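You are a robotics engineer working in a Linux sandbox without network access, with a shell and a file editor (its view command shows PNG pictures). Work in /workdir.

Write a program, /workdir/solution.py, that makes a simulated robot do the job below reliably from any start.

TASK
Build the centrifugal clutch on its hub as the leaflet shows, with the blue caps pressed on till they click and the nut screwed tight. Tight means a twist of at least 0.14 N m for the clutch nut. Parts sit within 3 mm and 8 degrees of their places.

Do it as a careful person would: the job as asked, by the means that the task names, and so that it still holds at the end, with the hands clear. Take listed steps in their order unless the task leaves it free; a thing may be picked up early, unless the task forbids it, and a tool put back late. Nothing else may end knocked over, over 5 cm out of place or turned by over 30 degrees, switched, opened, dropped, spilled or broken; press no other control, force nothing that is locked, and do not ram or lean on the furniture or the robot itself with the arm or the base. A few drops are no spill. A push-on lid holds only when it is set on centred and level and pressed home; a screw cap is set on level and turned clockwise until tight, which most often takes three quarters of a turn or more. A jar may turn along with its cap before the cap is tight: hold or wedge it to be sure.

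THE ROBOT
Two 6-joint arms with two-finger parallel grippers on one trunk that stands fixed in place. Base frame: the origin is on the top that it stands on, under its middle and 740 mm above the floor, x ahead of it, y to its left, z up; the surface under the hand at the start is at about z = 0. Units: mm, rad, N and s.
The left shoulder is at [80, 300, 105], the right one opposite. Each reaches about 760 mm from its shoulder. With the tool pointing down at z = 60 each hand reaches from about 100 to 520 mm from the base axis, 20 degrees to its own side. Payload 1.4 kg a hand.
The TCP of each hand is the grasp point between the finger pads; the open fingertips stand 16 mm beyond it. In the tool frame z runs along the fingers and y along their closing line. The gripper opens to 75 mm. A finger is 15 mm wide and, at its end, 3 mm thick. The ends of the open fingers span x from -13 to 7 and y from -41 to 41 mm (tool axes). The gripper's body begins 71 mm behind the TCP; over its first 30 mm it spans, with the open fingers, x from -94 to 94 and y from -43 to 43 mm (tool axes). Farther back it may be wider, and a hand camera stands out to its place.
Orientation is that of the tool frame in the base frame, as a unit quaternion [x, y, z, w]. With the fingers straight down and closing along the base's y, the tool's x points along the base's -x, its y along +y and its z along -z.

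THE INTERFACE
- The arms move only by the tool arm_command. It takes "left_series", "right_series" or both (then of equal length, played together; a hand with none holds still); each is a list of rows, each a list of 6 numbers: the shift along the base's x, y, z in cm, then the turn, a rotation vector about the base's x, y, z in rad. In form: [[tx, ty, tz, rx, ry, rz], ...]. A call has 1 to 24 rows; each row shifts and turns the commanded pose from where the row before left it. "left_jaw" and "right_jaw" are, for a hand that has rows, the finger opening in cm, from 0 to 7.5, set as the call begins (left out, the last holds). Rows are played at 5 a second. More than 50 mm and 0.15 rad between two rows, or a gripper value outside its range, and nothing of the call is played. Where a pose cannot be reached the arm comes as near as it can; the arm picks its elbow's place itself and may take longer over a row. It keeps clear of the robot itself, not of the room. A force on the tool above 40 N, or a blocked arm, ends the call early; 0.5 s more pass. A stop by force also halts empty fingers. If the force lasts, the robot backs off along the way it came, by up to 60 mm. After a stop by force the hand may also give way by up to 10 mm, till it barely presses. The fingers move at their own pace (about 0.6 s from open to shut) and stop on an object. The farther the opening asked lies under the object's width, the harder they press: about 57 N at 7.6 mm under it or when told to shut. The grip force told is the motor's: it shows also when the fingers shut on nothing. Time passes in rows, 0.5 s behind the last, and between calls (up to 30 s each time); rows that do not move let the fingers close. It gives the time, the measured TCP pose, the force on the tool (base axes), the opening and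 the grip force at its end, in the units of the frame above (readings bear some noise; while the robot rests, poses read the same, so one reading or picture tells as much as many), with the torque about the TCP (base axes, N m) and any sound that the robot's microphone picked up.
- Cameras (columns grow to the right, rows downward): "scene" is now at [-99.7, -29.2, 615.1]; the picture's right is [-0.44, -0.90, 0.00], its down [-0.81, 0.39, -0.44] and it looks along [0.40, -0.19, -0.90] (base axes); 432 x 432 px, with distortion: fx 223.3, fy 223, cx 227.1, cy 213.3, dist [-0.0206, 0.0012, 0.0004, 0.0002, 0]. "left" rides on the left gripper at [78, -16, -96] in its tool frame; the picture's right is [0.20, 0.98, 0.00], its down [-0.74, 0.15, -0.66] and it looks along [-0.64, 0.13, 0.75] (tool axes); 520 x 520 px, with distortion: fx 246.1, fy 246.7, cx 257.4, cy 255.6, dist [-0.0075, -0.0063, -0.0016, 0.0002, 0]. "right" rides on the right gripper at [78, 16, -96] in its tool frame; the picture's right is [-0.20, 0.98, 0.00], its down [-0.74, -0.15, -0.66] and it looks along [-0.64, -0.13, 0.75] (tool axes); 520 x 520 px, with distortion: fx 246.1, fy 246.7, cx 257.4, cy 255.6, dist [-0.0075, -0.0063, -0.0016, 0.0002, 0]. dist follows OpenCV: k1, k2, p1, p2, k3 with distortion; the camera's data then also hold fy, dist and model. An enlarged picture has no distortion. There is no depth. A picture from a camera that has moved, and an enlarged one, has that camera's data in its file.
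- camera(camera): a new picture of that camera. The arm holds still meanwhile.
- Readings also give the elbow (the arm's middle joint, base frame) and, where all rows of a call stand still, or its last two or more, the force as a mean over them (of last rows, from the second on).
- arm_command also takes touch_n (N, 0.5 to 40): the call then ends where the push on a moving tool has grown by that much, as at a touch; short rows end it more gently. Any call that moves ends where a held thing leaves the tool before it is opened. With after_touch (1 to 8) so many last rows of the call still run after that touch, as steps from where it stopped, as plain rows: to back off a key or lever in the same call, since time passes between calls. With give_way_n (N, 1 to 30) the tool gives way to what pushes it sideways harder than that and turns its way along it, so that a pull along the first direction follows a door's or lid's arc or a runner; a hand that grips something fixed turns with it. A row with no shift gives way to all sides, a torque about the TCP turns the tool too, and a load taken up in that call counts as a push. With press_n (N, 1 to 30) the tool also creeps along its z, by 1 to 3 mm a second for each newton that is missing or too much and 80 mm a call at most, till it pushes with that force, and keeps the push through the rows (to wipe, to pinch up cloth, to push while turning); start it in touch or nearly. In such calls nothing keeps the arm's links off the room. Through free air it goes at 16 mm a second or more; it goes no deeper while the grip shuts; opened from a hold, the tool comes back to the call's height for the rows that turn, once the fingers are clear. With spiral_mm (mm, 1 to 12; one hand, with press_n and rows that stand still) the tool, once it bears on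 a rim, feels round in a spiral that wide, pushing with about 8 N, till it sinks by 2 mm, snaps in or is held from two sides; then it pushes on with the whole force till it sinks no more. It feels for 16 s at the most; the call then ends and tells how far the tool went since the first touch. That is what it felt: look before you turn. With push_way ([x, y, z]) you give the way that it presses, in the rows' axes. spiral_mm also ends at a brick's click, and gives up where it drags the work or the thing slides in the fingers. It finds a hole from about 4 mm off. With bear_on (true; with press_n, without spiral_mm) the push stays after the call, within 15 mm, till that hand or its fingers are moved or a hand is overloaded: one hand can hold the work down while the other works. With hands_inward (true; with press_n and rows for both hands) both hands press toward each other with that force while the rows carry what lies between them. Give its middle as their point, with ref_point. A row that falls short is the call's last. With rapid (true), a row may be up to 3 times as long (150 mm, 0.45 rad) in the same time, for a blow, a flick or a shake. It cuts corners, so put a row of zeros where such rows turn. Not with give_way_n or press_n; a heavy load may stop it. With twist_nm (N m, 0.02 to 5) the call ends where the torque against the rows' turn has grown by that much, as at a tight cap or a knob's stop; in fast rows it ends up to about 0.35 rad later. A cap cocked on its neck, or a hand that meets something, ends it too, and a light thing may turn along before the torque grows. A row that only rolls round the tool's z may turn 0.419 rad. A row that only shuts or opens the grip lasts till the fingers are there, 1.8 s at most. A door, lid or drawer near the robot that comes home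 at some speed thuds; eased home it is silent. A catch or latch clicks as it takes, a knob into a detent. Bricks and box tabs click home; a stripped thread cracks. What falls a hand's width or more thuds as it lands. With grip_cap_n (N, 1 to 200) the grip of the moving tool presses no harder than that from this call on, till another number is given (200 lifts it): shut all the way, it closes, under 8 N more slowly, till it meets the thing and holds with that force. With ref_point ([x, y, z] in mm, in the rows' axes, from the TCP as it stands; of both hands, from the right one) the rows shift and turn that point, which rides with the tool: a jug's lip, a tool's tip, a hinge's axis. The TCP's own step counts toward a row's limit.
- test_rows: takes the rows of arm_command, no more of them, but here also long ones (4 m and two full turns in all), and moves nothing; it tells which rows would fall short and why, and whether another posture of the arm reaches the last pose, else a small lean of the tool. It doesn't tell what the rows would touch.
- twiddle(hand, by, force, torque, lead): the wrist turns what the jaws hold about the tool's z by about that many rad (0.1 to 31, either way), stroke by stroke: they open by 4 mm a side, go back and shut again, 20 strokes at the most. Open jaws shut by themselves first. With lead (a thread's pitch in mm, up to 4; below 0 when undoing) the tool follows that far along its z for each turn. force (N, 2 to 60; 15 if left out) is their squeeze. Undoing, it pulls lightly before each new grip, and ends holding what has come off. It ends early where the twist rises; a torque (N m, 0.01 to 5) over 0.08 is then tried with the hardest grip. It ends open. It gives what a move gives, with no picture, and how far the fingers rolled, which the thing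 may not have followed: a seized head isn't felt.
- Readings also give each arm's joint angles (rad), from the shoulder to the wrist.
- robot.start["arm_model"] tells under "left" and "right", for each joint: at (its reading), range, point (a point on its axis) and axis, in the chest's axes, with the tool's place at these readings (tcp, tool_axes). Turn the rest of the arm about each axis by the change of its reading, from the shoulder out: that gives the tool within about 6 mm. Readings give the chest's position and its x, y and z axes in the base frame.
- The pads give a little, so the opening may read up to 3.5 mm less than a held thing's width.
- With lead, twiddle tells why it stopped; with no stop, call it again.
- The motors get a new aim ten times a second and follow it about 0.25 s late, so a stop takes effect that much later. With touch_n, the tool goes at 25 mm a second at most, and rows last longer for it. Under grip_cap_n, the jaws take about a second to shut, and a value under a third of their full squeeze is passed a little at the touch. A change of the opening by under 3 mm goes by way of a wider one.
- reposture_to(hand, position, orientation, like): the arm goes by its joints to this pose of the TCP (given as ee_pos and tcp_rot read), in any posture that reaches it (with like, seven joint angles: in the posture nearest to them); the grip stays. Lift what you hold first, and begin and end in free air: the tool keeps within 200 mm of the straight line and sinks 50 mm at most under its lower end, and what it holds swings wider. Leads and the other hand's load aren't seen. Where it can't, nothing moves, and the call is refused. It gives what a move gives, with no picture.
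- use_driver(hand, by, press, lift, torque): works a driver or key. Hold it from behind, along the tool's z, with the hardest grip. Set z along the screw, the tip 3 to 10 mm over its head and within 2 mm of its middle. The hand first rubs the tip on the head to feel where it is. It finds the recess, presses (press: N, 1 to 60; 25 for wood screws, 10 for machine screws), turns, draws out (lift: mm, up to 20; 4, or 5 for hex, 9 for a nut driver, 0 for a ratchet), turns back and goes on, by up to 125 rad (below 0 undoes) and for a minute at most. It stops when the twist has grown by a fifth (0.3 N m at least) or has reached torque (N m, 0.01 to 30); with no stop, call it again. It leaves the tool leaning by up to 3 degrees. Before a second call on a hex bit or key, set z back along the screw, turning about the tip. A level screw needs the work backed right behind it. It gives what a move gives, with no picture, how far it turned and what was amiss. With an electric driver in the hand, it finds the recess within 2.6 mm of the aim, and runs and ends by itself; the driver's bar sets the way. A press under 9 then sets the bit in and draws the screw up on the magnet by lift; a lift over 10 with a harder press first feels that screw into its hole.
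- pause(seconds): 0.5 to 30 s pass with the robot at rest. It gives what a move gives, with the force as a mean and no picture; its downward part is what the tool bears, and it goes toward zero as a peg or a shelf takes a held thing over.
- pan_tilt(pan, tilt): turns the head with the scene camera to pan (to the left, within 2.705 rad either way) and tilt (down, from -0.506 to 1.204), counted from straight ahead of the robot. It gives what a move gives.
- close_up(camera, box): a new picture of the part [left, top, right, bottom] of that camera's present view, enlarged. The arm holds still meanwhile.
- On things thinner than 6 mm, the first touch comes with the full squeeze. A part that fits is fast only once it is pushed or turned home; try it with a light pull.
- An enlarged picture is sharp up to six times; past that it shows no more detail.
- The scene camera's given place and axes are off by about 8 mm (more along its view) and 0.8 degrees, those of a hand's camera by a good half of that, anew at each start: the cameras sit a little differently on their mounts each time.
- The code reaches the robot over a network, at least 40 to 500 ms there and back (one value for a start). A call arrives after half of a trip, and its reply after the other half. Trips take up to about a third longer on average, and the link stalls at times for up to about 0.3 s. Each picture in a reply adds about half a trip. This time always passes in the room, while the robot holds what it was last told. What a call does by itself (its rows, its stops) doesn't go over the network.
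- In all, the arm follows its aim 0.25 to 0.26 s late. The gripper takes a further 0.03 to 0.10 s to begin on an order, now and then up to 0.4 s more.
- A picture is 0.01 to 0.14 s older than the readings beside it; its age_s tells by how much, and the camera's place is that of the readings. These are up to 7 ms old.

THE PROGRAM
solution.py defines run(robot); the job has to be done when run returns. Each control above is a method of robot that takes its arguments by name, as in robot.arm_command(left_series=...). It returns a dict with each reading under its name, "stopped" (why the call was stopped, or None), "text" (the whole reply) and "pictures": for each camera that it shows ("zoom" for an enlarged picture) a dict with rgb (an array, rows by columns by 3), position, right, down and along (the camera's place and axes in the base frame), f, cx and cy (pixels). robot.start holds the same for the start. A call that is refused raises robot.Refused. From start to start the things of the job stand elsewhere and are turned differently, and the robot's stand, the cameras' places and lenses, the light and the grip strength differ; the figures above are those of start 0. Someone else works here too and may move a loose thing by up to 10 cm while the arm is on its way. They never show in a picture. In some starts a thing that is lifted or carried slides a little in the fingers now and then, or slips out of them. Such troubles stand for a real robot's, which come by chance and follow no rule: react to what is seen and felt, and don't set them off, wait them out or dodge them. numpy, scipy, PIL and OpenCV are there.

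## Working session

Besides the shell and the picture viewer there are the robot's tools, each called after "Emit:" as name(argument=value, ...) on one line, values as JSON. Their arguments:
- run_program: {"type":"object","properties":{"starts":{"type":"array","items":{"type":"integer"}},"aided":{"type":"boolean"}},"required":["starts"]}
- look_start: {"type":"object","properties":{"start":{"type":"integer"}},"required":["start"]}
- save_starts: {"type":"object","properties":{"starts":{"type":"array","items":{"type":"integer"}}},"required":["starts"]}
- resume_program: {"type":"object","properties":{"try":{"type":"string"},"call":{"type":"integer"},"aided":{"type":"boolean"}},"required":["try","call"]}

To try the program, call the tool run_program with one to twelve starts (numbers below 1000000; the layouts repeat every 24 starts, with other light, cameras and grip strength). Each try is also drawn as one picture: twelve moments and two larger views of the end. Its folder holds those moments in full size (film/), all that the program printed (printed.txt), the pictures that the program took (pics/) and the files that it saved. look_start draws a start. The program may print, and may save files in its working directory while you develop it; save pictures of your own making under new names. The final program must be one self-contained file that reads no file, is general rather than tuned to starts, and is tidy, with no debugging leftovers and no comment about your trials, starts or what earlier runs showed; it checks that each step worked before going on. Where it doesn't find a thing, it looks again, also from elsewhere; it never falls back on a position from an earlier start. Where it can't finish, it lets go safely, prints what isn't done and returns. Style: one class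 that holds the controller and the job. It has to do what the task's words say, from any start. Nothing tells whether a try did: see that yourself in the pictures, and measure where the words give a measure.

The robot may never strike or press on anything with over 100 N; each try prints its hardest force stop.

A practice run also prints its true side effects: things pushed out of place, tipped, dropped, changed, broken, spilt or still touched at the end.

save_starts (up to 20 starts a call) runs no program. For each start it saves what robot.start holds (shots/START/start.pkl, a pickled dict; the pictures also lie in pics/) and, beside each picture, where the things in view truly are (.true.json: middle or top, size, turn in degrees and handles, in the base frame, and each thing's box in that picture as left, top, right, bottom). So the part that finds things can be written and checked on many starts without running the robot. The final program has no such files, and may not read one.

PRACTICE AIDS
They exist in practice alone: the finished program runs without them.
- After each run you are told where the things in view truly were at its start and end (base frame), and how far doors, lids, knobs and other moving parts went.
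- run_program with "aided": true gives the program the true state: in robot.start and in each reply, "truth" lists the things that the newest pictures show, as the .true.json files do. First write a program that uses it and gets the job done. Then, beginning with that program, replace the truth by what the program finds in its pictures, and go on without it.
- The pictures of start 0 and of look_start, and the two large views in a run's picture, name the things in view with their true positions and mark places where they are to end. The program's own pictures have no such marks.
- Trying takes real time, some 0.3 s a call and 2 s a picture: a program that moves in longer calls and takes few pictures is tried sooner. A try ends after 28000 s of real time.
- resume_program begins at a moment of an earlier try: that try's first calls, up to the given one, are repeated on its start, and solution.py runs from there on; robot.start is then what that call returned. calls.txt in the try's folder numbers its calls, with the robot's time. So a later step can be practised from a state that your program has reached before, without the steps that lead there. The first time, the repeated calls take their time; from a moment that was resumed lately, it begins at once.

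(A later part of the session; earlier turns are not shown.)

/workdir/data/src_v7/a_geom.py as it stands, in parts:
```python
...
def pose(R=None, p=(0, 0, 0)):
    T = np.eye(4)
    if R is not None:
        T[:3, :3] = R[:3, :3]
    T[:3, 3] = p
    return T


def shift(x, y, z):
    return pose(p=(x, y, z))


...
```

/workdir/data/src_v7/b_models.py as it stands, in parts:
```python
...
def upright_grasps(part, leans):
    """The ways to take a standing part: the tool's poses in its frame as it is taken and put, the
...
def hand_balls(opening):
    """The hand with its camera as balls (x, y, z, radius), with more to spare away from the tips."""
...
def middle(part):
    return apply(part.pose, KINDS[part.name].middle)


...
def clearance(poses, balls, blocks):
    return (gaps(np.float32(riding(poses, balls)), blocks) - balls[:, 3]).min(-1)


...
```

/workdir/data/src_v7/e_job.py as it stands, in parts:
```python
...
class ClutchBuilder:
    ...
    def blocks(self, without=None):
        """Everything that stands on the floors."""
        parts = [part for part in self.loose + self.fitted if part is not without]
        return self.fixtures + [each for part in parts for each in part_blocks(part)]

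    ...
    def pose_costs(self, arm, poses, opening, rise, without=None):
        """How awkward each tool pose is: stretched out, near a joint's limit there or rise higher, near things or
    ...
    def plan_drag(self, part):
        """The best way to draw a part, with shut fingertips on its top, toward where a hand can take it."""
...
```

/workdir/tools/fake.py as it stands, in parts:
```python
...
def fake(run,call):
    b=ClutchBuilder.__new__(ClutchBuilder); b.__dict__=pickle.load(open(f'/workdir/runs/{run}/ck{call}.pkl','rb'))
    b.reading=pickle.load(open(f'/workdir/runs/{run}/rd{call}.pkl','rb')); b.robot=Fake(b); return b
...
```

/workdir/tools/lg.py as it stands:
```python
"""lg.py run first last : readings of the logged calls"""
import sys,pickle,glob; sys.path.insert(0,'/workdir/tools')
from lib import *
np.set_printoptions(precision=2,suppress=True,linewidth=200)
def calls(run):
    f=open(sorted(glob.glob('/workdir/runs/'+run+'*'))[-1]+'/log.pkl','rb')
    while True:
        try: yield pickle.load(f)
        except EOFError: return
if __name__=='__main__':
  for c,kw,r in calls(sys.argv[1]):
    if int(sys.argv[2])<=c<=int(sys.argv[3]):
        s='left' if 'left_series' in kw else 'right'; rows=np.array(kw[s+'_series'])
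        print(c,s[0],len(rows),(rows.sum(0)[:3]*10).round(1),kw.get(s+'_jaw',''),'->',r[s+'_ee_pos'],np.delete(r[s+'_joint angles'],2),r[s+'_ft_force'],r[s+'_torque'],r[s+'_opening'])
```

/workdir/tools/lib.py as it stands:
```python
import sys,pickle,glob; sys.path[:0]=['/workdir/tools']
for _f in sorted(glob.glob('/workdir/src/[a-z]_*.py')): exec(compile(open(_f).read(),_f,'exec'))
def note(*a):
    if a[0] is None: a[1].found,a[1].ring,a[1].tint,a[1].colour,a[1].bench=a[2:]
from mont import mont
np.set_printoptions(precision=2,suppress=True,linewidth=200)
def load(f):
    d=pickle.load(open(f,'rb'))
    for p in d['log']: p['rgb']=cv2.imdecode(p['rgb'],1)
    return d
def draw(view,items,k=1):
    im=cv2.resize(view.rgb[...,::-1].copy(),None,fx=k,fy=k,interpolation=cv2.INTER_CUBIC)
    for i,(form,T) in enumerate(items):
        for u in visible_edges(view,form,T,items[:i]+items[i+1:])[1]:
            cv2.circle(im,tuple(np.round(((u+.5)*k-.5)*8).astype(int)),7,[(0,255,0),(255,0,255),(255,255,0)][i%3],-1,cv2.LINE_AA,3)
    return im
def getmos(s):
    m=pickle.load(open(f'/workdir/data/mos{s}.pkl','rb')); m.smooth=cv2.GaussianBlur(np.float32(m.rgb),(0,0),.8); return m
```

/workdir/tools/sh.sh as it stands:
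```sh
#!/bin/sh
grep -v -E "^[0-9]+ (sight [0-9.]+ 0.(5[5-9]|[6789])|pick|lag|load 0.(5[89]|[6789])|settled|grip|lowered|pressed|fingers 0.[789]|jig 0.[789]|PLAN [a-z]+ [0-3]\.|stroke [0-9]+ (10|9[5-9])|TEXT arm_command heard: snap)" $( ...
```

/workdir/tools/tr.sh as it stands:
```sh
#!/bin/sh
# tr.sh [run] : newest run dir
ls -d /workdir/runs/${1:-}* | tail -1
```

```bash
cd /workdir && tools/sh.sh 052_start172 | cut -c1-260 | tail -70
```

```text
24 SURVEY 17 bush 0.70T
28 sight 5.6 0.01 0.88 [5.8 -15.8 11.6 -0.0 0.1 -0.0]
28 TROUBLE the bush is not where it was seen
43 SURVEY 17 bush 0.70T damper 0.66
67:bush[-0.3 0.4 0.9] 95:bush[-0.0 -0.1 0.9] 
103 close bush 0.71 0 -> 0.90 0 0.90 1.00 1.00 0.00
103 SURVEY 15 bush 0.90h damper 0.66
127:bush[-0.8 0.0 1.4] 151:damper[-0.7 0.3 1.1] 
165 load 0.55 0.57 [-0.4 0.1 -0.3 -0.1 0.2 -0.0]
176:damper[0.3 0.2 0.4] 201:damper[0.0 0.1 0.9] 
213 TROUBLE the shoe is not between the fingers
228 SURVEY 11 
228 PLAN shoe 4.00 4.00
254:shoe[-0.8 0.2 -0.3] 
266 TROUBLE the shoe is not between the fingers
281 SURVEY 10 
281 PLAN shoe 4.16 4.16
290 TROUBLE the fingers do not get round the shoe
306 SURVEY 10 
314 close shoe 0.86 0 -> 0.82 0 0.82 1.00 1.00 0.00
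314 SURVEY 10 shoe 0.86h
314 PLAN shoe 4.19 4.19
339:shoe[0.0 0.5 -0.2] 
339 PLAN shoe 12.91 11.40
341 PLAN shoe 16.28 14.78
343 PLAN shoe 12.92 11.41
345 PLAN shoe 14.71 13.20
347 PLAN shoe 11.24 9.73
349 PLAN shoe 13.95 12.45
351 PLAN shoe 13.42 11.92
353 PLAN shoe 14.55 13.04
355 PLAN shoe 13.19 11.69
357 PLAN shoe 13.08 11.58
359 PLAN shoe 15.02 13.52
361 PLAN shoe 15.49 13.99
363 PLAN shoe 14.22 12.72
365 PLAN shoe 13.20 11.69
367 PLAN shoe 11.99 10.49
369 PLAN shoe 11.36 9.86
372 UNDONE ['1 x shoe not fitted', '1 x plate not fitted', '3 x cap not fitted', '1 x bearing not fitted', '1 x drum not fitted', '1 x washer not fitted', '1 x nut not fitted']
375 END t=1418 02:58:05 {'close_up': 233, 'arm_command': 577, 'pan_tilt': 5, 'camera': 24}
```

```bash
cd /workdir && T=$(tools/tr.sh 052_start172); awk '$1>=200' $T/trace.txt | cut -c1-200 | head -90; cat tools/v.sh; cat tools/at.py; cat tools/fake.py
```

```text
200 sight 0.9 0.93 0.73 [0.3 -0.9 0.5 -0.1 0.0 -0.1]
201 sight 2.5 0.80 1.00 [-0.0 0.1 0.9 -0.0 -0.0 0.0]
201 INSPECT damper [0.0 0.1 0.9] 0.05
201 CK t=672 clock 246.70
201 PLAN shoe 3.88 3.88
202 lag [2.2 1.7 -4.5 -0.5 -0.4 0.2]
203 sight 5.1 0.88 0.72 [-0.6 1.0 0.3 1.2 0.3 -0.1]
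205 sight 1.5 0.79 0.97 [-0.2 -0.6 0.7 -3.0 0.5 0.4]
208 pick shoe [-0.2 -0.6 0.6 0.3 0.9 0.2]
209 grip 33.50 53.90
213 lag [-1.8 -0.3 4.2 0.6 0.4 0.2]
213 TROUBLE the shoe is not between the fingers
215 lag [-0.4 -0.4 -0.4 -0.0 0.2 0.0]
216 lag [0.5 -0.2 3.7 -0.7 0.3 -0.2]
228 SURVEY 11 
228 PLAN shoe 4.00 4.00
229 lag [4.1 -0.8 -3.9 0.1 -0.8 -0.4]
230 sight 5.2 0.85 1.00 [-0.4 -0.8 -0.1 -0.3 -0.0 -0.1]
232 sight 1.6 0.78 1.00 [0.2 0.3 0.4 -0.2 0.1 -0.0]
236 pick shoe [0.6 -0.3 2.5 0.4 0.6 0.2]
237 grip 29.50 54.50
239 load 0.74 0.90 [-0.7 1.2 3.1 0.0 0.5 -2.3]
240 lag [-1.3 0.1 2.6 0.4 0.5 0.0]
241 load 0.78 0.90 [0.0 -0.1 0.2 -0.2 0.2 -0.1]
242 sight 1.4 0.86 0.66 [0.0 1.2 -0.1 -0.1 -0.1 0.3]
244 load 0.80 0.90 [0.1 -0.1 0.1 -0.1 -0.0 -0.0]
245 sight 0.8 0.81 0.55 [1.4 -0.3 0.2 -0.1 0.0 -0.3]
247 settled [0.2 -0.1 0.2 -0.1 0.2 -0.1]
248 lowered 51.10 47.16 [-1.1 -0.4 1.9] 29.50
249 lowered 47.60 46.37 [0.4 -0.2 4.1] 29.50
252 lag [-1.2 -0.0 -0.2 -0.2 -0.3 0.3]
253 sight 0.9 0.84 0.64 [-0.8 0.6 0.3 -0.0 0.0 0.1]
254 sight 2.5 0.88 0.81 [0.9 0.0 -0.5 0.3 -0.1 0.6]
254 INSPECT shoe [-0.8 0.2 -0.3] 0.35
254 CK t=807 clock 318.60
254 PLAN shoe 3.87 3.87
255 lag [0.9 1.1 -2.2 -0.3 -0.2 -0.0]
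256 sight 5.1 0.89 0.96 [-1.7 2.2 0.1 0.9 -0.2 -0.2]
258 sight 1.5 0.77 0.96 [-0.1 -0.7 0.3 0.0 0.4 -0.4]
261 pick shoe [0.2 -0.4 0.8 0.4 0.2 -0.1]
262 grip 33.50 53.10
266 lag [-0.9 -0.7 3.5 0.6 0.3 0.2]
266 TROUBLE the shoe is not between the fingers
268 lag [-0.6 -0.8 0.2 0.1 0.2 0.0]
269 lag [-1.5 0.1 1.1 -0.4 -0.0 0.0]
281 SURVEY 10 
281 PLAN shoe 4.16 4.16
283 lag [-1.2 0.6 0.1 0.1 -0.4 -0.0]
284 sight 5.2 0.89 0.91 [-1.4 3.3 0.8 -0.3 0.6 -0.2]
286 sight 1.7 0.80 0.87 [-0.3 0.3 -0.4 0.8 0.7 0.0]
290 pick shoe [2.3 -1.7 -3.3 0.7 1.7 -0.2]
290 TROUBLE the fingers do not get round the shoe
292 lag [-0.4 -0.9 0.1 -0.5 0.2 -0.3]
294 lag [-1.7 -1.6 1.9 0.5 -0.1 0.0]
306 SURVEY 10 
307 lag [-0.1 -0.2 -0.3 -0.1 -0.6 0.5]
314 close shoe 0.86 0 -> 0.82 0 0.82 1.00 1.00 0.00
314 SURVEY 10 shoe 0.86h
314 PLAN shoe 4.19 4.19
315 lag [2.4 0.7 0.7 -0.0 0.9 -0.2]
316 sight 5.1 0.89 1.00 [0.2 -0.5 0.2 0.5 -0.1 0.1]
318 sight 1.5 0.79 0.98 [0.2 -0.6 -0.1 -0.1 -0.0 0.0]
322 pick shoe [-0.4 0.0 0.8 -0.1 0.1 -0.2]
323 grip 29.20 53.80
325 load 0.77 0.81 [0.5 -0.1 1.2 0.0 0.2 1.5]
326 lag [1.1 -0.0 2.0 0.2 0.3 -0.1]
327 load 0.76 0.81 [-0.0 -0.0 0.2 -0.1 0.3 -0.1]
328 sight 1.4 0.77 0.63 [-0.8 0.6 -0.4 0.1 0.3 0.0]
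330 load 0.77 0.81 [0.1 -0.1 -0.1 -0.1 -0.1 0.0]
331 sight 0.8 0.79 0.54 [0.1 -0.0 -0.1 0.1 0.0 -0.1]
332 settled [-0.1 -0.2 -0.4 -0.1 -0.4 0.3]
333 lowered 51.10 46.89 [0.4 0.6 -3.0] 29.20
334 lowered 47.60 44.38 [0.2 -1.2 0.4] 29.20
337 lag [0.1 -1.6 0.1 -0.3 -0.3 -0.1]
338 sight 0.9 0.78 0.60 [-0.3 0.3 0.1 0.1 0.1 0.0]
339 sight 2.5 0.83 0.85 [-0.3 1.3 -0.3 -0.1 -0.2 -1.7]
339 INSPECT shoe [0.0 0.5 -0.2] 0.25
339 CK t=1066 clock 453.90
339 PLAN shoe 12.91 11.40
340 lag [1.5 1.7 -6.6 -0.1 0.2 -0.2]
341 sight 5.1 0.91 0.98 [0.9 -0.1 -0.3 0.2 0.2 -0.3]
341 PLAN shoe 16.28 14.78
342 lag [0.9 -0.4 1.0 0.1 -0.2 -0.0]
343 sight 5.1 0.91 0.98 [0.0 0.1 0.4 -0.0 -0.0 -0.0]
343 PLAN shoe 12.92 11.41
344 lag [0.1 -0.6 1.7 0.1 -0.2 -0.1]
345 sight 5.1 0.91 0.98 [-0.2 0.1 -0.2 0.1 0.0 0.1]
345 PLAN shoe 14.71 13.20
346 lag [-1.2 -0.6 2.6 -0.1 0.2 0.2]
347 sight 5.1 0.90 0.97 [0.2 -0.1 0.4 0.0 -0.0 -0.1]
#!/bin/bash
# v.sh run cols size calls...
d=$(/workdir/tools/tr.sh $1); c=$2; s=$3; shift 3; f=""
for n in "$@"; do f="$f $d/t$(printf %04d $n).jpg"; done
cd /workdir; python3 tools/mont.py $c $s $f
import sys,time,glob; sys.path.insert(0,'/workdir/tools')
from fake import *
from lg import calls
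def at(run,call):
    ck=max(k for k in (int(f.split('/ck')[1][:-4]) for f in glob.glob(f'runs/{run}/ck*')) if k<=call); b=fake(run,ck)
    for c,kw,r in calls(run):
        if c==call: b.reading=r; a=b.arms[0 if 'left_series' in kw else 1]
    return b,a
if __name__=='__main__':
  for run,call in (('048_start134',642),('048_start122',466),('048_start142',270),('048_start127',540),('048_start142',554)):
    b,a=at(run,call); T=b.tool(a); print(run,call,'hub',b.hub[:3,3],a.error[:9]/UNITS[:9]); print(T[:3]); print('shaft top in tool',apply(inv(T)@b.hub,SHAFT_TOP*Z))
    print([(p.name,middle(p).round()) for p in b.loose]); balls=hand_balls(b.opening(a))
    for nm,bl in (('fix',b.fixtures),('floors',b.floors[1:])):
        g=gaps(riding(T,balls),bl)-balls[:,3]; print(nm,g.min(),balls[g.argmin()])
    print(joints_for(a.foot,b.read_tool(a)),true_joints(a,T))
"""builder from a checkpoint with a perfect fake robot"""
import sys,pickle; sys.path.insert(0,'/workdir/tools')
import lib
from lib import *
np.set_printoptions(precision=2,suppress=True,linewidth=170)
class Fake:
    Refused=KeyError
    def __init__(s,b): s.b=b; s.cmd={a.side:a.aim.copy() for a in b.arms}; s.way=[]
    def arm_command(s,**kw):
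        r=dict(s.b.reading); r['stopped']=None; r['text']=''
        for side in s.cmd:
            A=s.cmd[side]
            for row in kw.get(side+'_series',[]):
                A=pose(rot(np.array(row[3:]))@A[:3,:3],A[:3,3]+10*np.array(row[:3])); s.way.append((side,A))
            s.cmd[side]=A; r[side+'_ee_pos']=A[:3,3]; r[side+'_tcp_rot']=Rotation.from_matrix(A[:3,:3]).as_quat()
        return r
    def test_rows(s,**kw): print('test_rows'); return {'text':''}
    def close_up(s,**kw): raise StopIteration
def fake(run,call):
    b=ClutchBuilder.__new__(ClutchBuilder); b.__dict__=pickle.load(open(f'/workdir/runs/{run}/ck{call}.pkl','rb'))
    b.reading=pickle.load(open(f'/workdir/runs/{run}/rd{call}.pkl','rb')); b.robot=Fake(b); return b
def showway(b):
    for side,A in b.robot.way:
        a=[x for x in b.arms if x.side==side][0]
        print(side[0],A[:3,3].round(0),joints_for(a.foot,A),joints_for(a.foot,true_tool(a,joints_for(a.foot,A),a.error)),'%.0f'%body_gap(a,joints_for(a.foot,A),b.opening(a)))
```

```bash
cd /workdir && grep -n "def upright_grasps" -A48 src/*.py | cut -c1-170; cat /tmp/f.py
```

```text
src/b_models.py:140:def upright_grasps(part, leans):
src/b_models.py-141-    """The ways to take a standing part: the tool's poses in its frame as it is taken and put, the
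src/b_models.py-142-    width between the pads, and what speaks against each. A pad bridges a shoe's hollow side, the
src/b_models.py-143-    more so as it leans, and there the middle between its slanting edges has to lie on the grip."""
src/b_models.py-144-    sort, hollow = KINDS[part.name], part.name == "shoe"
src/b_models.py-145-    for grip, lean in product(sort.grips, np.array(leans) * DEG):
src/b_models.py-146-        grasp, width = grip @ leaning(lean, hollow * (3.4 - 9.7 * lean) * X), sort.width + hollow * max(8 * lean, 0)
src/b_models.py-147-        yield Record(taking=sort.turns @ grasp, putting=grasp, width=width, cost=3 * lean ** 2)
src/b_models.py-148-
src/b_models.py-149-
src/b_models.py-150-def righting_grasps(part):
src/b_models.py-151-    """The same for a tipped part. The hand takes it leaning one way and sets it down leaning the
src/b_models.py-152-    other, near enough to upright for it to fall on its foot; one on its head comes to lie."""
src/b_models.py-153-    sort, turns = KINDS[part.name], turns_of(ROUND)
src/b_models.py-154-    tall = sort.height > 30
src/b_models.py-155-    if part.name != "cap":
src/b_models.py-156-        turns = np.r_[turns, pose(rot(X * np.pi), Z * sort.height) @ turns]
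src/b_models.py-157-    level = turns[np.abs((part.pose @ turns)[:, 2, 1]) < 0.1]
src/b_models.py-158-    for first, second, way in product((26, 32, 38), np.array([33, 38]) + 8 * tall, (DEG, -DEG)):
src/b_models.py-159-        taking, putting = (leaning((tipping(part.pose) - lean) * way, sort.middle + 14 * tall * Z) @ DEEPER
src/b_models.py-160-                           for lean in (first, 90 - second))
src/b_models.py-161-        cost = (76 + 8 * tall - first - second) ** 2 / 60
src/b_models.py-162-        yield Record(taking=level @ taking, putting=putting, width=sort.width, cost=cost)
src/b_models.py-163-
src/b_models.py-164-
src/b_models.py-165-def end_grasps(part):
src/b_models.py-166-    """The same for a lying part that is carried by its two ends to where it can be righted."""
src/b_models.py-167-    sort = KINDS[part.name]
src/b_models.py-168-    for way in (1, -1):
src/b_models.py-169-        grasp = pose(rot(X * way * np.pi / 2), sort.middle) @ leaning(0) @ DEEPER
src/b_models.py-170-        yield Record(taking=sort.turns @ grasp, putting=grasp, width=sort.height, cost=1)
src/b_models.py-171-
src/b_models.py-172-
src/b_models.py-173-def hand_balls(opening):
src/b_models.py-174-    """The hand with its camera as balls (x, y, z, radius), with more to spare away from the tips."""
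src/b_models.py-175-    points = []
src/b_models.py-176-    for hull, levels in ((FINGER_TIP, (0, 0.3, 0.65)), (FINGER_ROOT, (0, 0.25, 0.5, 0.75, 1))):
src/b_models.py-177-        for level in levels:
src/b_models.py-178-            a, b, c, d = hull[:4] + level * (hull[4:] - hull[:4])
src/b_models.py-179-            points += [a, c, *np.linspace(b, d, 3 + int(norm(d - b) / 14))]
src/b_models.py-180-    points = np.vstack([*both_fingers(np.array(points), opening), PALM])
src/b_models.py-181-    bulges = [[85, 0, -104, 36], [40, 0, -120, 16], [-44, 0, -135, 40], [-44, 0, -175, 55]]
src/b_models.py-182-    heels = [[x, side * (opening / 2 + 9), z, 11] for side in (-1, 1) for x, z in ((-84, -61), (-64, -51))]
src/b_models.py-183-    return np.r_[np.c_[points, 0.03 * norm(points - BETWEEN_TIPS)], bulges, heels]
src/b_models.py-184-
src/b_models.py-185-
src/b_models.py-186-# ---------------------------------------------------------------- room to move
src/b_models.py-187-# A block is an upright box with rounded corners: x, y, top, corner radius, half length, half width, yaw.
src/b_models.py-188-
import sys,glob,os; sys.path.insert(0,'/workdir/tools')
from lg import *
rows=[]
for d in sorted(glob.glob('runs/04[5-8]*')):
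    if not os.path.exists(d+'/log.pkl'): continue
    L=open(d+'/trace.txt').read().splitlines(); log={c:(kw,r) for c,kw,r in calls(d[5:])}
    for l,m in zip(L,L[1:]):
        if ' pick shoe' in l and ' grip ' in m:
            c=int(m.split()[0]); kw,r=log[c]; s='left' if 'left_series' in kw else 'right'
            R=Rotation.from_quat(r[s+'_tcp_rot']).as_matrix()
            ld=[x for x in L if ' load ' in x and c<int(x.split()[0])<c+4]
            rows.append((np.arcsin(R[2,0])/DEG,r[s+'_opening'],log[c+1][1][s+'_opening'],d[-3:],l.split('shoe')[1],ld[0].split('load')[1] if ld else ''))
for r in sorted(rows):
    if abs(r[0])>11 or r[1]>30: print('%.0f %.1f %.1f %s %s %s'%r)
print(len(rows))
```

```bash
cd /workdir && sed -i "s#runs/04\[5-8\]\*#runs/052*#; s/if abs(r\[0\])>11 or r\[1\]>30: //" /tmp/f.py && python3 /tmp/f.py | cut -c1-140; grep -n "def leaning" -A6 src/*.py; grep -n '"shoe"' src/b_models.py; grep -n "^SHOE" -B1 -A8 src/b_models.py
```

```text
-13 28.8 28.8 154  [0.6 0.0 -0.1 0.2 -0.1 -0.0]  0.87 0.87 [-0.1 0.3 -0.1 -0.4 -0.1 -1.0]
-13 29.1 29.1 154  [0.7 0.0 0.5 -0.6 0.3 -0.5]  0.79 0.88 [-0.2 0.7 0.4 0.4 0.1 -0.3]
-13 29.1 29.1 154  [-0.1 -0.2 0.2 -0.0 -0.1 -0.2]  0.82 0.79 [0.3 -0.3 -0.1 -0.5 0.2 0.4]
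-11 29.0 29.0 153  [-0.4 0.2 -0.6 -0.1 0.2 0.2]  0.79 0.79 [0.3 -0.2 -0.0 -0.3 0.1 0.7]
-11 29.3 29.3 157  [0.1 0.1 0.9 -0.0 0.4 -0.3]  0.76 0.88 [0.0 0.4 1.0 0.1 0.4 -1.1]
-11 29.3 29.3 157  [1.3 0.0 1.3 0.1 -0.1 0.2]  0.84 0.79 [0.7 -0.3 1.3 -0.1 0.0 -0.2]
-10 29.3 29.3 157  [0.2 0.4 -0.8 0.2 0.1 -0.0]  0.83 0.89 [0.2 0.3 0.8 -0.1 -0.1 0.2]
-10 28.8 28.8 153  [0.2 -0.2 1.0 0.3 0.2 -0.1]  0.79 0.84 [0.6 -0.8 1.5 -0.4 0.0 1.4]
-10 28.9 28.9 196  [-0.6 -0.6 0.7 0.1 0.5 -0.1]  0.78 0.89 [-0.0 0.2 0.4 -0.0 0.7 -0.9]
-10 29.2 29.2 196  [0.1 -0.9 0.1 -0.2 0.1 -0.4]  0.87 0.90 [0.3 0.2 0.4 0.1 0.0 0.0]
-10 29.2 29.2 147  [0.3 0.1 1.0 0.1 -0.0 0.4]  0.82 0.89 [-0.8 0.9 0.5 -0.2 0.2 -1.3]
-10 29.5 29.5 147  [0.8 -0.2 0.8 -0.1 -0.1 -0.0]  0.79 0.77 [1.6 -0.6 0.9 -0.0 0.2 0.6]
-9 29.5 29.5 172  [0.6 -0.3 2.5 0.4 0.6 0.2]  0.74 0.90 [-0.7 1.2 3.1 0.0 0.5 -2.3]
-9 28.8 28.8 149  [0.2 -0.4 -0.5 0.0 0.1 0.2]  0.80 0.87 [-0.1 0.1 0.1 -0.2 0.2 -1.1]
-9 29.2 29.2 172  [-0.4 0.0 0.8 -0.1 0.1 -0.2]  0.77 0.81 [0.5 -0.1 1.2 0.0 0.2 1.5]
-9 29.1 29.1 159  [-0.2 -0.7 -0.8 0.2 0.1 0.1]  0.83 0.89 [-0.2 -0.0 0.2 -0.3 0.7 0.8]
-9 28.5 28.5 149  [-0.0 -0.4 0.0 -0.4 0.4 -0.3]  0.83 0.82 [-0.2 0.4 -0.5 -0.4 0.3 0.7]
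-8 29.2 28.9 196  [-0.4 -0.2 0.5 0.1 -0.0 -0.1]  0.84 0.80 [0.3 -0.0 0.8 -0.2 0.4 0.9]
-8 29.1 29.1 159  [0.7 0.3 -0.6 -0.4 -0.1 0.0]  0.81 0.79 [-0.0 -0.1 -0.3 -0.4 0.5 -0.4]
-7 29.3 29.3 144  [-0.5 0.2 1.1 -0.1 0.2 0.3]  0.82 0.88 [0.2 -0.6 1.2 -1.1 0.4 0.3]
-7 29.1 29.1 155  [-0.2 -0.2 -0.4 0.1 0.1 0.1]  0.85 0.87 [-0.3 0.3 -0.0 0.2 -0.1 -0.7]
-7 29.1 29.1 159  [0.1 -0.5 -1.0 0.2 -0.1 0.0]  0.78 0.88 [-0.3 0.1 0.1 -0.2 0.1 0.7]
-7 29.1 29.1 159  [0.0 0.4 0.6 -0.2 0.3 -0.2]  0.79 0.80 [0.5 -0.2 0.9 -0.7 0.0 0.4]
-7 29.5 29.5 147  [-0.2 -0.6 1.8 -0.2 -0.1 0.1]  0.80 0.89 [-0.6 0.8 1.8 -0.0 0.1 -1.8]
-7 29.5 29.3 144  [0.6 0.5 0.7 -0.2 0.1 -0.1]  0.83 0.78 [0.6 -0.2 1.9 -0.6 0.0 -1.3]
-7 29.7 29.4 150  [-0.2 -0.5 0.1 -0.1 0.2 -0.2]  0.83 0.89 [-0.2 0.8 2.1 0.1 0.1 0.0]
-6 28.8 28.8 153  [-0.1 0.0 0.3 -0.0 0.2 -0.1]  0.81 0.82 [0.2 0.0 1.1 -0.1 0.0 0.4]
-6 29.1 29.1 155  [0.6 0.3 0.4 -0.3 0.3 0.3]  0.84 0.88 [0.5 -0.4 0.8 -0.8 0.4 0.5]
-6 29.0 29.0 150  [-0.0 0.4 -0.2 -0.0 -0.3 0.0]  0.84 0.79 [0.6 -0.5 0.8 -0.2 0.3 0.7]
-6 29.4 29.2 153  [0.2 -0.6 0.2 0.2 0.2 -0.2]  0.83 0.87 [-0.5 0.3 1.5 -0.4 0.7 0.7]
-5 29.2 29.2 152  [0.5 -0.0 0.3 -0.4 0.3 0.0]  0.82 0.89 [0.4 -1.0 0.8 -1.0 0.5 0.5]
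-5 29.1 29.1 149  [-0.1 -0.2 -0.6 0.0 -0.2 -0.1]  0.81 0.79 [0.5 -0.1 0.3 0.2 0.1 0.3]
-4 29.2 29.0 152  [0.6 0.0 1.1 -0.2 0.2 0.1]  0.85 0.80 [0.9 -0.6 1.2 -0.6 0.2 1.1]
-3 29.2 0.0 152  [-0.2 -0.2 -0.2 -0.2 0.2 -0.2] 
-2 28.5 28.5 196  [-0.4 -0.7 -2.7 0.6 -0.0 0.1]  0.73 0.81 [0.4 -1.1 -2.5 -0.9 0.7 -0.3]
7 30.0 30.0 152  [-0.4 0.5 0.2 0.5 0.2 0.4]  0.83 0.88 [-0.4 1.0 0.1 -0.3 0.3 -1.7]
10 30.6 30.4 144  [0.5 0.4 0.6 0.1 -0.1 -0.4]  0.79 0.89 [-0.7 1.8 1.3 0.2 -0.3 -0.6]
13 30.0 30.0 152  [-0.7 0.4 -0.6 -0.0 0.4 0.1]  0.84 0.90 [1.1 -0.8 0.0 -0.5 0.2 2.4]
18 33.6 33.6 154  [-0.1 0.4 0.7 -0.9 0.6 0.1] 
22 31.3 31.3 155  [1.5 1.2 -2.0 -0.2 -0.0 -0.2]  0.76 0.81 [1.5 0.3 -1.5 0.3 0.6 3.1]
22 33.5 33.5 172  [-0.2 -0.6 0.6 0.3 0.9 0.2] 
23 33.5 33.5 152  [-0.2 0.4 1.2 -0.2 0.0 0.3] 
24 33.5 33.5 172  [0.2 -0.4 0.8 0.4 0.2 -0.1] 
24 33.7 33.7 196  [0.1 -0.6 0.3 0.6 0.6 0.3] 
26 34.0 34.0 150  [0.5 -0.7 -0.1 0.0 0.9 0.0] 
27 31.0 31.0 150  [-0.9 0.4 -0.1 0.5 0.1 -0.1]  0.77 0.91 [0.8 1.0 -0.7 0.2 -0.5 3.2]
46
src/b_models.py:135:def leaning(lean, place=(0, 0, 0)):
src/b_models.py-136-    """The tool's pose with its fingertips at a place, pointing down but for a lean about their closing line."""
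src/b_models.py-137-    return pose(rot(Y * lean) @ rot(X * np.pi), place) @ shift(*-BETWEEN_TIPS)
src/b_models.py-138-
src/b_models.py-139-
src/b_models.py-140-def upright_grasps(part, leans):
src/b_models.py-141-    """The ways to take a standing part: the tool's poses in its frame as it is taken and put, the
89:    "shoe": kind(shoe_shape(), 14, 15.4, 1, 1.2, 29.5, 7, SHOE_GRIPS, 50, polar(34, 38 * DEG)),
109:    ("shoe", ON_PINS @ shift(0, 0, DISC_TOP), [55.1], 8.5),
144:    sort, hollow = KINDS[part.name], part.name == "shoe"
220:    if part.name == "shoe":
84-NUT = join(prism(polar(11.07, 60 * np.arange(6) * DEG), 0, 15, 1), rim(5.25, 15), rim(5.25, 0))
85:SHOE_GRIPS = [spin(a * DEG) @ shift(36.9, 0, 0) @ spin(b * DEG) for a in (26, 38, 50) for b in (90, -90)]
86-KINDS = {
87-    "bush": kind(BUSH, 6, 16, ROUND, 0.4, 12, 5.5, CENTRED, 35),
88-    "damper": kind(DAMPER, 6, 13.6, ROUND, 0.4, 12, 4.5, CENTRED, 20),
89-    "shoe": kind(shoe_shape(), 14, 15.4, 1, 1.2, 29.5, 7, SHOE_GRIPS, 50, polar(34, 38 * DEG)),
90-    "plate": kind(plate_shape(), 47, 10.3, 3, 1.5, 48.6, 4, [spin(a * DEG) for a in range(0, 120, 15)], 45),
91-    "cap": kind(CAP, 6.6, 10, ROUND, 0.4, 13.2, 3.5, CENTRED, 35),
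92-    "bearing": kind(BEARING, 11.4, 48, ROUND, 0.8, 22.8, 26, CENTRED, 35),
93-    "drum": kind(drum_shape(), 55.5, 47.5, 12, 1.5, 44.5, 36.5, [spin(15 * DEG)], 55, sag=18),
```

```bash
cd /workdir && tools/v.sh 052_start172 3 520 306 341 343 345 347 349 && sed -n 186,281p src/b_models.py; grep -n "def crowding" -A4 src/*.py
```

```text
# ---------------------------------------------------------------- room to move
# A block is an upright box with rounded corners: x, y, top, corner radius, half length, half width, yaw.

def block(at, top, radius, half=(0, 0), yaw=0):
    return [*at[:2], top, radius, *half, yaw]


def middle(part):
    return apply(part.pose, KINDS[part.name].middle)


def lowest(part):
    return apply(part.pose, KINDS[part.name].form.edges[:, :3])[:, 2].min()


def highest(part):
    return apply(part.pose, KINDS[part.name].form.edges[:, :3])[:, 2].max()


def tipping(T):
    """0 for a part that stands, 90 for one that lies and 180 for one on its head."""
    return 90 * round(angle_between(T[:3, 2], Z) / (90 * DEG))


def upright(part):
    return not tipping(part.pose)


def solid_blocks(form, T):
    return [block(top, top[2], solid.radius) for solid in form.solids for top in apply(T, [[*solid.at, solid.z1]])]


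def part_blocks(part):
    sort = KINDS[part.name]
    if part.name == "shoe":
        cores = np.c_[polar(38, np.linspace(0, 76, 5) * DEG), np.full(5, sort.height / 2)]
    elif part.pose[2, 2] < 0.99:
        cores = np.outer([0.2, 0.5, 0.8], Z * sort.height)
    else:
        return solid_blocks(sort.form, part.pose)
    return [block(core, highest(part), sort.radius) for core in apply(part.pose, cores)]


def gaps(points, blocks):
    """The distance of each point from the nearest block, negative inside one."""
    least = np.full(points.shape[:-1], 999.0)
    low, high = points.reshape(-1, 3).min(0), points.reshape(-1, 3).max(0)
    for x, y, top, radius, length, width, yaw in blocks:
        core = [x, y, min(top, high[2])]
        if norm(np.clip(core, low, high) - core) > radius + length + width + 40:
            continue
        dx, dy = points[..., 0] - x, points[..., 1] - y
        if length:
            u = np.abs(dx * np.cos(yaw) + dy * np.sin(yaw)) - length
            v = np.abs(dy * np.cos(yaw) - dx * np.sin(yaw)) - width
            beside = np.maximum(u, v) - radius
        else:
            beside = np.hypot(dx, dy) - radius
        least = np.minimum(least, np.maximum(beside, points[..., 2] - top))
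    return least


def riding(poses, balls):
    """For each tool pose, the middles of the balls that ride on the tool."""
    return balls[:, :3] @ np.swapaxes(poses[..., :3, :3], -1, -2) + poses[..., None, :3, 3]


def clearance(poses, balls, blocks):
    return (gaps(np.float32(riding(poses, balls)), blocks) - balls[:, 3]).min(-1)


def crowding(room):
    """A cost that fades with room and has no end below -1."""
    return np.where(room > -1, 4 * np.exp(-np.maximum(room, -1)), np.inf)


def cheapest(plans):
    return min(plans, key=lambda plan: plan.cost, default=Record(cost=np.inf))


def scenery_blocks(leaflet, hub):
    """The leaning leaflet as a flight of steps, whatever stands at the back of the bench, and the robot's feet."""
    back = block(apply(hub @ spin(BASE_YAW), 515 * X), 115, 0, (200, 900), heading(hub[:, 0]) + BASE_YAW)
    steps = [block(apply(leaflet, [150 + x, 0, 0]), 1.9 * x + 38, 0, (150, 210), heading(leaflet[:, 0]))
             for x in range(0, 140, 20)]
    feet = [each for foot in ARM_FEET.values() for each in (block(foot, 4, 0, (38, 102)), block(foot, 140, 40))]
    return steps + feet + [back, block((-5, 0), 15, 62)]


def jig_blocks(hub):
    """The floors that parts may rest on, and the things that stick out of them."""
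    base = hub @ spin(BASE_YAW)
    slabs = [block(apply(base, [x, y, 0]), top, 0, half, heading(base[:, 0]))
             for x, y, *half, top in (BASE, BOARD, RAILS)]
    studs = [block(apply(base, [x, y, 0]), top, radius) for x, y, radius, top in STUDS]
    return [block((0, 0), 0, 5000), *slabs[:2]], slabs[2:] + studs + solid_blocks(SPINDLE, hub @ shift(0, 0, 1))
src/b_models.py:257:def crowding(room):
src/b_models.py-258-    """A cost that fades with room and has no end below -1."""
src/b_models.py-259-    return np.where(room > -1, 4 * np.exp(-np.maximum(room, -1)), np.inf)
src/b_models.py-260-
src/b_models.py-261-
```

View /workdir/view/m.png

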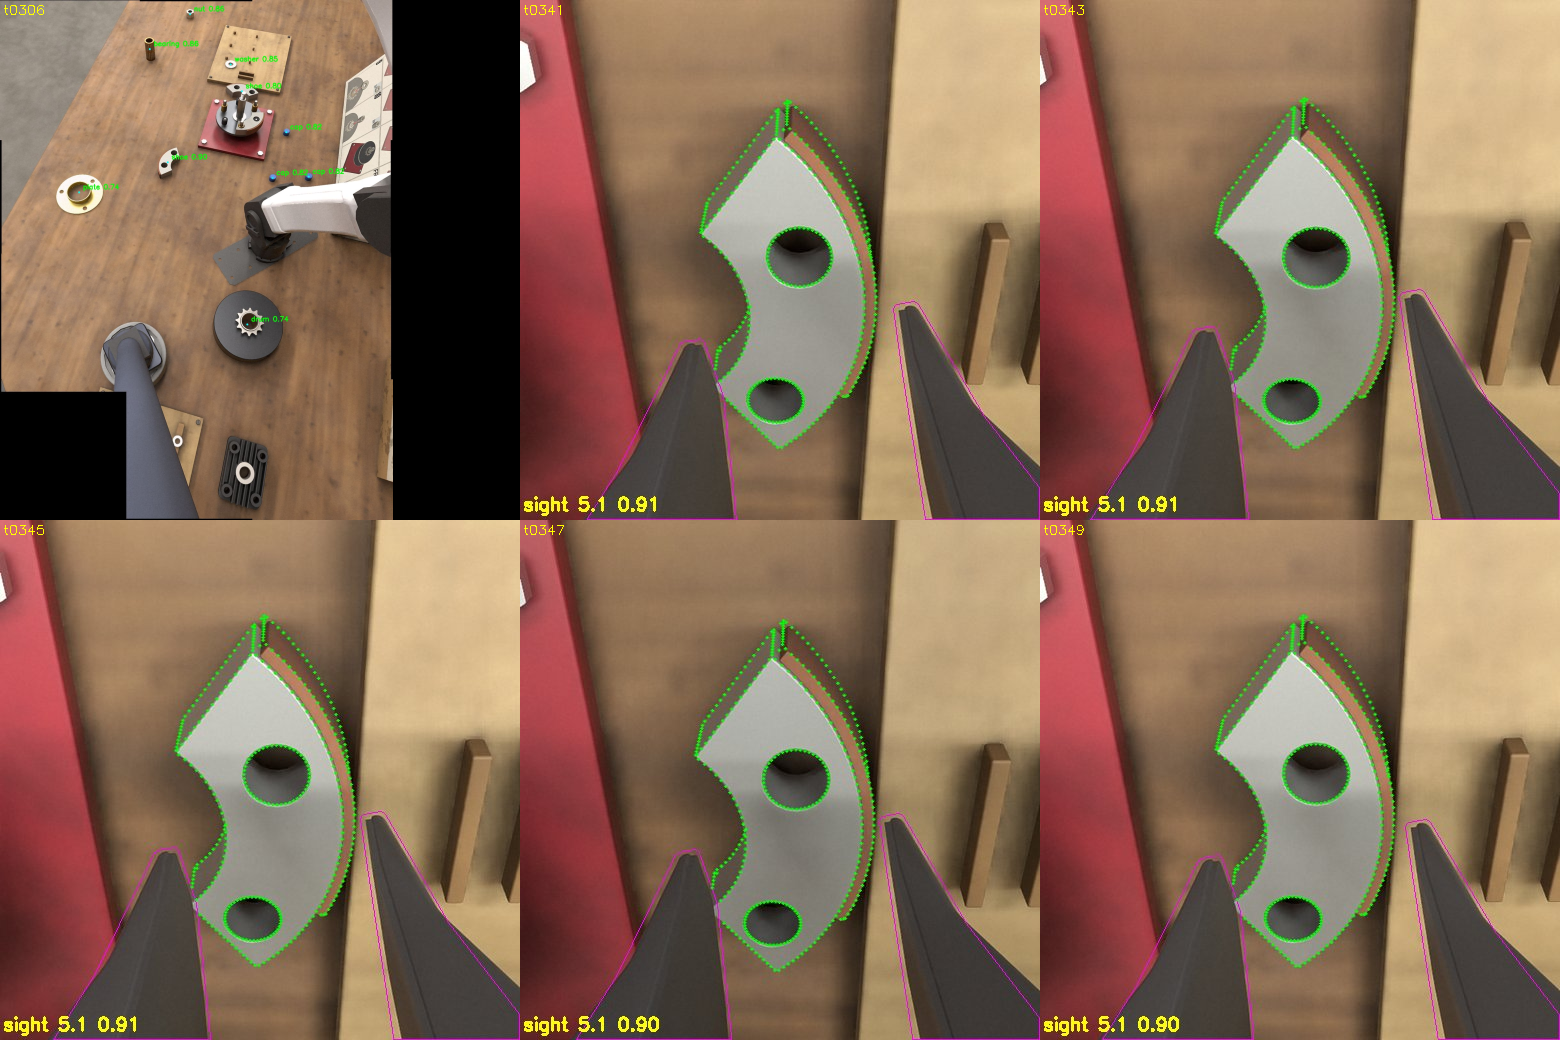

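```bash
cd /workdir && sed -n 1,134p src/b_models.py | grep -n -E "BASE|BOARD|RAILS|BETWEEN|DEEPER|FINGER|def kind" -A1 | cut -c1-150 | head -60; sed -n '/^def kind/,/^$/p' src/b_models.py; cat > /tmp/k.py <<'E'
import sys; sys.path.insert(0,'/workdir/tools')
from fake import *
b=fake('052_start172',339); a=b.arms[1]
p=[p for p in b.loose if p.name=='shoe'][0]; print(middle(p))
for g in upright_grasps(p,LEANS):
    for up in (0,3):
        T=shift(0,0,up)@p.pose@g.taking
        c=b.pose_costs(a,T,g.width+11,15,p)
        if np.isfinite(c[0]): print(up,c,clearance(T,hand_balls(g.width+11),b.floors),clearance(T,hand_balls(g.width+11),b.blocks(p)),T[0,2,0])
d=b.plan_drag(p); print(d.cost, getattr(d,'way',None))
E
python3 /tmp/k.py
```

```text
10:BASE_YAW = -44 * DEG
11:BASE, BOARD, RAILS = (0, 0, 72, 72, 8), (-12.6, 236.5, 87.6, 105.5, 8.6), (-12, 161, 18, 9, 16)
12-STUDS = [*[(x, y, 5.5, 12) for x in (-61.4, 61.4) for y in (-61.4, 61.4)],
--
37:    return prism(apply(spin(BASE_YAW), corners)[:, :2], 0.7, top, 3)
38-
--
66:def kind(form, radius, height, turns, grain, width, tip, grips, force, foot=(0, 0), sag=0):
67-    """A kind of part. It looks the same in so many turns about its axis and is searched for with
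--
98:HUB = join(SPINDLE, slab(*BASE))
99:JIG = join(HUB, slab(*BOARD))
100-LEAFLET = join(line([140, -210, 265], [0, -210, 3], 4), line([0, -210, 3], [0, 210, 3], 4),
--
121:FINGER_TIP = np.array([[4.72, 0, 15.75], [4.72, 2.84, 15.75], [-6.9, 0, 15.75], [-6.9, 2.84, 15.75],
122-                       [4.67, 0, -14], [4.67, 8.26, -14], [-30.3, 0, -14], [-30.3, 7, -14]])
123:FINGER_ROOT = np.r_[FINGER_TIP[4:], [[6.5, 0, -62], [6.5, 21, -62], [-68, 0, -62], [-68, 19, -62]]]
124-PALM = np.array([[x, y, z] for x in (-90, 8) for y in (-46, 46) for z in (-62, -100)])
125:BETWEEN_TIPS = np.array([-1.1, 0, 15.75])
126:DEEPER = shift(0, 0, 2.5)  # the fingertips reach past the middle of what is round between them
127-GAZE = np.array([-0.37, 0, 0.93])  # a direction in which the hand's camera sees past the fingers
def kind(form, radius, height, turns, grain, width, tip, grips, force, foot=(0, 0), sag=0):
    """A kind of part. It looks the same in so many turns about its axis and is searched for with
    that grain. The fingers close on that width with that force, their tips so high above its
    foot; each grip gives the place between them and the direction of the hand's camera. The arm
    may sag by so much under its weight."""
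    centre = np.r_[foot, height / 2]
    return Record(form=form, radius=radius, height=height, turns=turns_of(turns), grain=grain, width=width,
                  force=force, sag=sag, foot=np.r_[foot, 0], middle=centre, span=norm(form.edges[:, :3] - centre).max(),
                  grips=[shift(0, 0, tip) @ grip for grip in grips])

[ 418.07 -499.35    7.74]
3 [2.65] [-1.65] [10.88] 0.4075932646212011
3 [1.09] [-0.89] [10.86] 0.2765388010887995
3 [0.67] [-0.1] [10.85] 0.14010182435142843
0 [6.97] [-2.3] [9.36] 0.0009379249665199562
3 [0.92] [0.7] [10.86] 0.0009379249665199562
3 [3.03] [-1.66] [7.18] 0.4058795904356533
3 [1.] [-0.89] [7.22] 0.27473561840083977
3 [0.35] [-0.1] [9.11] 0.138244230060988
0 [6.26] [-2.3] [9.22] -0.0009379249665199563
3 [0.15] [0.7] [11.13] -0.0009379249665199563
3 [0.35] [-0.13] [10.57] -0.14010182435142843
3 [0.96] [-0.94] [10.06] -0.2765388010887995
3 [2.76] [-1.72] [9.6] -0.4075932646212011
3 [7.69] [-2.45] [9.16] -0.5307143888882176
3 [2.56] [-1.64] [9.62] 0.40765516501203775
3 [0.98] [-0.88] [9.93] 0.2766039346562395
3 [0.44] [-0.09] [10.19] 0.14016892334466993
0 [6.22] [-2.28] [9.38] 0.0010056833799834586
3 [0.27] [0.72] [11.27] 0.0010056833799834586
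3 [0.5] [-0.1] [10.7] -0.13817713106774648
3 [1.24] [-0.91] [10.01] -0.27467048483339973
3 [3.69] [-1.69] [8.31] -0.40581769004481666
3 [2.53] [-1.64] [9.54] 0.40581769004481666
3 [0.9] [-0.88] [9.67] 0.27467048483339973
3 [0.35] [-0.09] [9.73] 0.13817713106774648
0 [6.17] [-2.29] [9.4] -0.0010056833799834586
3 [0.16] [0.71] [11.5] -0.0010056833799834586
3 [0.36] [-0.12] [10.92] -0.14016892334466993
3 [0.97] [-0.93] [9.98] -0.2766039346562395
3 [2.77] [-1.7] [8.29] -0.40765516501203775
3 [7.65] [-2.44] [7.17] -0.530771851281754
3 [2.55] [-1.63] [7.33] 0.4076769121662491
3 [1.01] [-0.87] [7.36] 0.2766268177061897
3 [0.42] [-0.08] [9.1] 0.14019249689782076
0 [6.07] [-2.27] [9.21] 0.001029488603937412
3 [0.23] [0.73] [11.04] 0.001029488603937412
3 [0.42] [-0.09] [10.48] -0.13815355751459565
3 [1.01] [-0.9] [9.96] -0.2746476017834496
3 [2.75] [-1.68] [9.48] -0.40579594289060533
3 [7.55] [-2.42] [9.04] -0.529045927555439
3 [2.45] [-1.63] [10.78] 0.40579594289060533
3 [0.89] [-0.87] [10.77] 0.2746476017834496
3 [0.36] [-0.08] [10.76] 0.13815355751459565
0 [6.09] [-2.28] [9.37] -0.001029488603937412
3 [0.19] [0.72] [10.77] -0.001029488603937412
3 [0.39] [-0.1] [10.24] -0.14019249689782076
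3 [0.98] [-0.91] [9.74] -0.2766268177061897
3 [2.75] [-1.69] [8.3] -0.4076769121662491
3 [7.6] [-2.42] [6.31] -0.5307920392566067
7.653434546616341 [37.5  64.95  0.  ]
```

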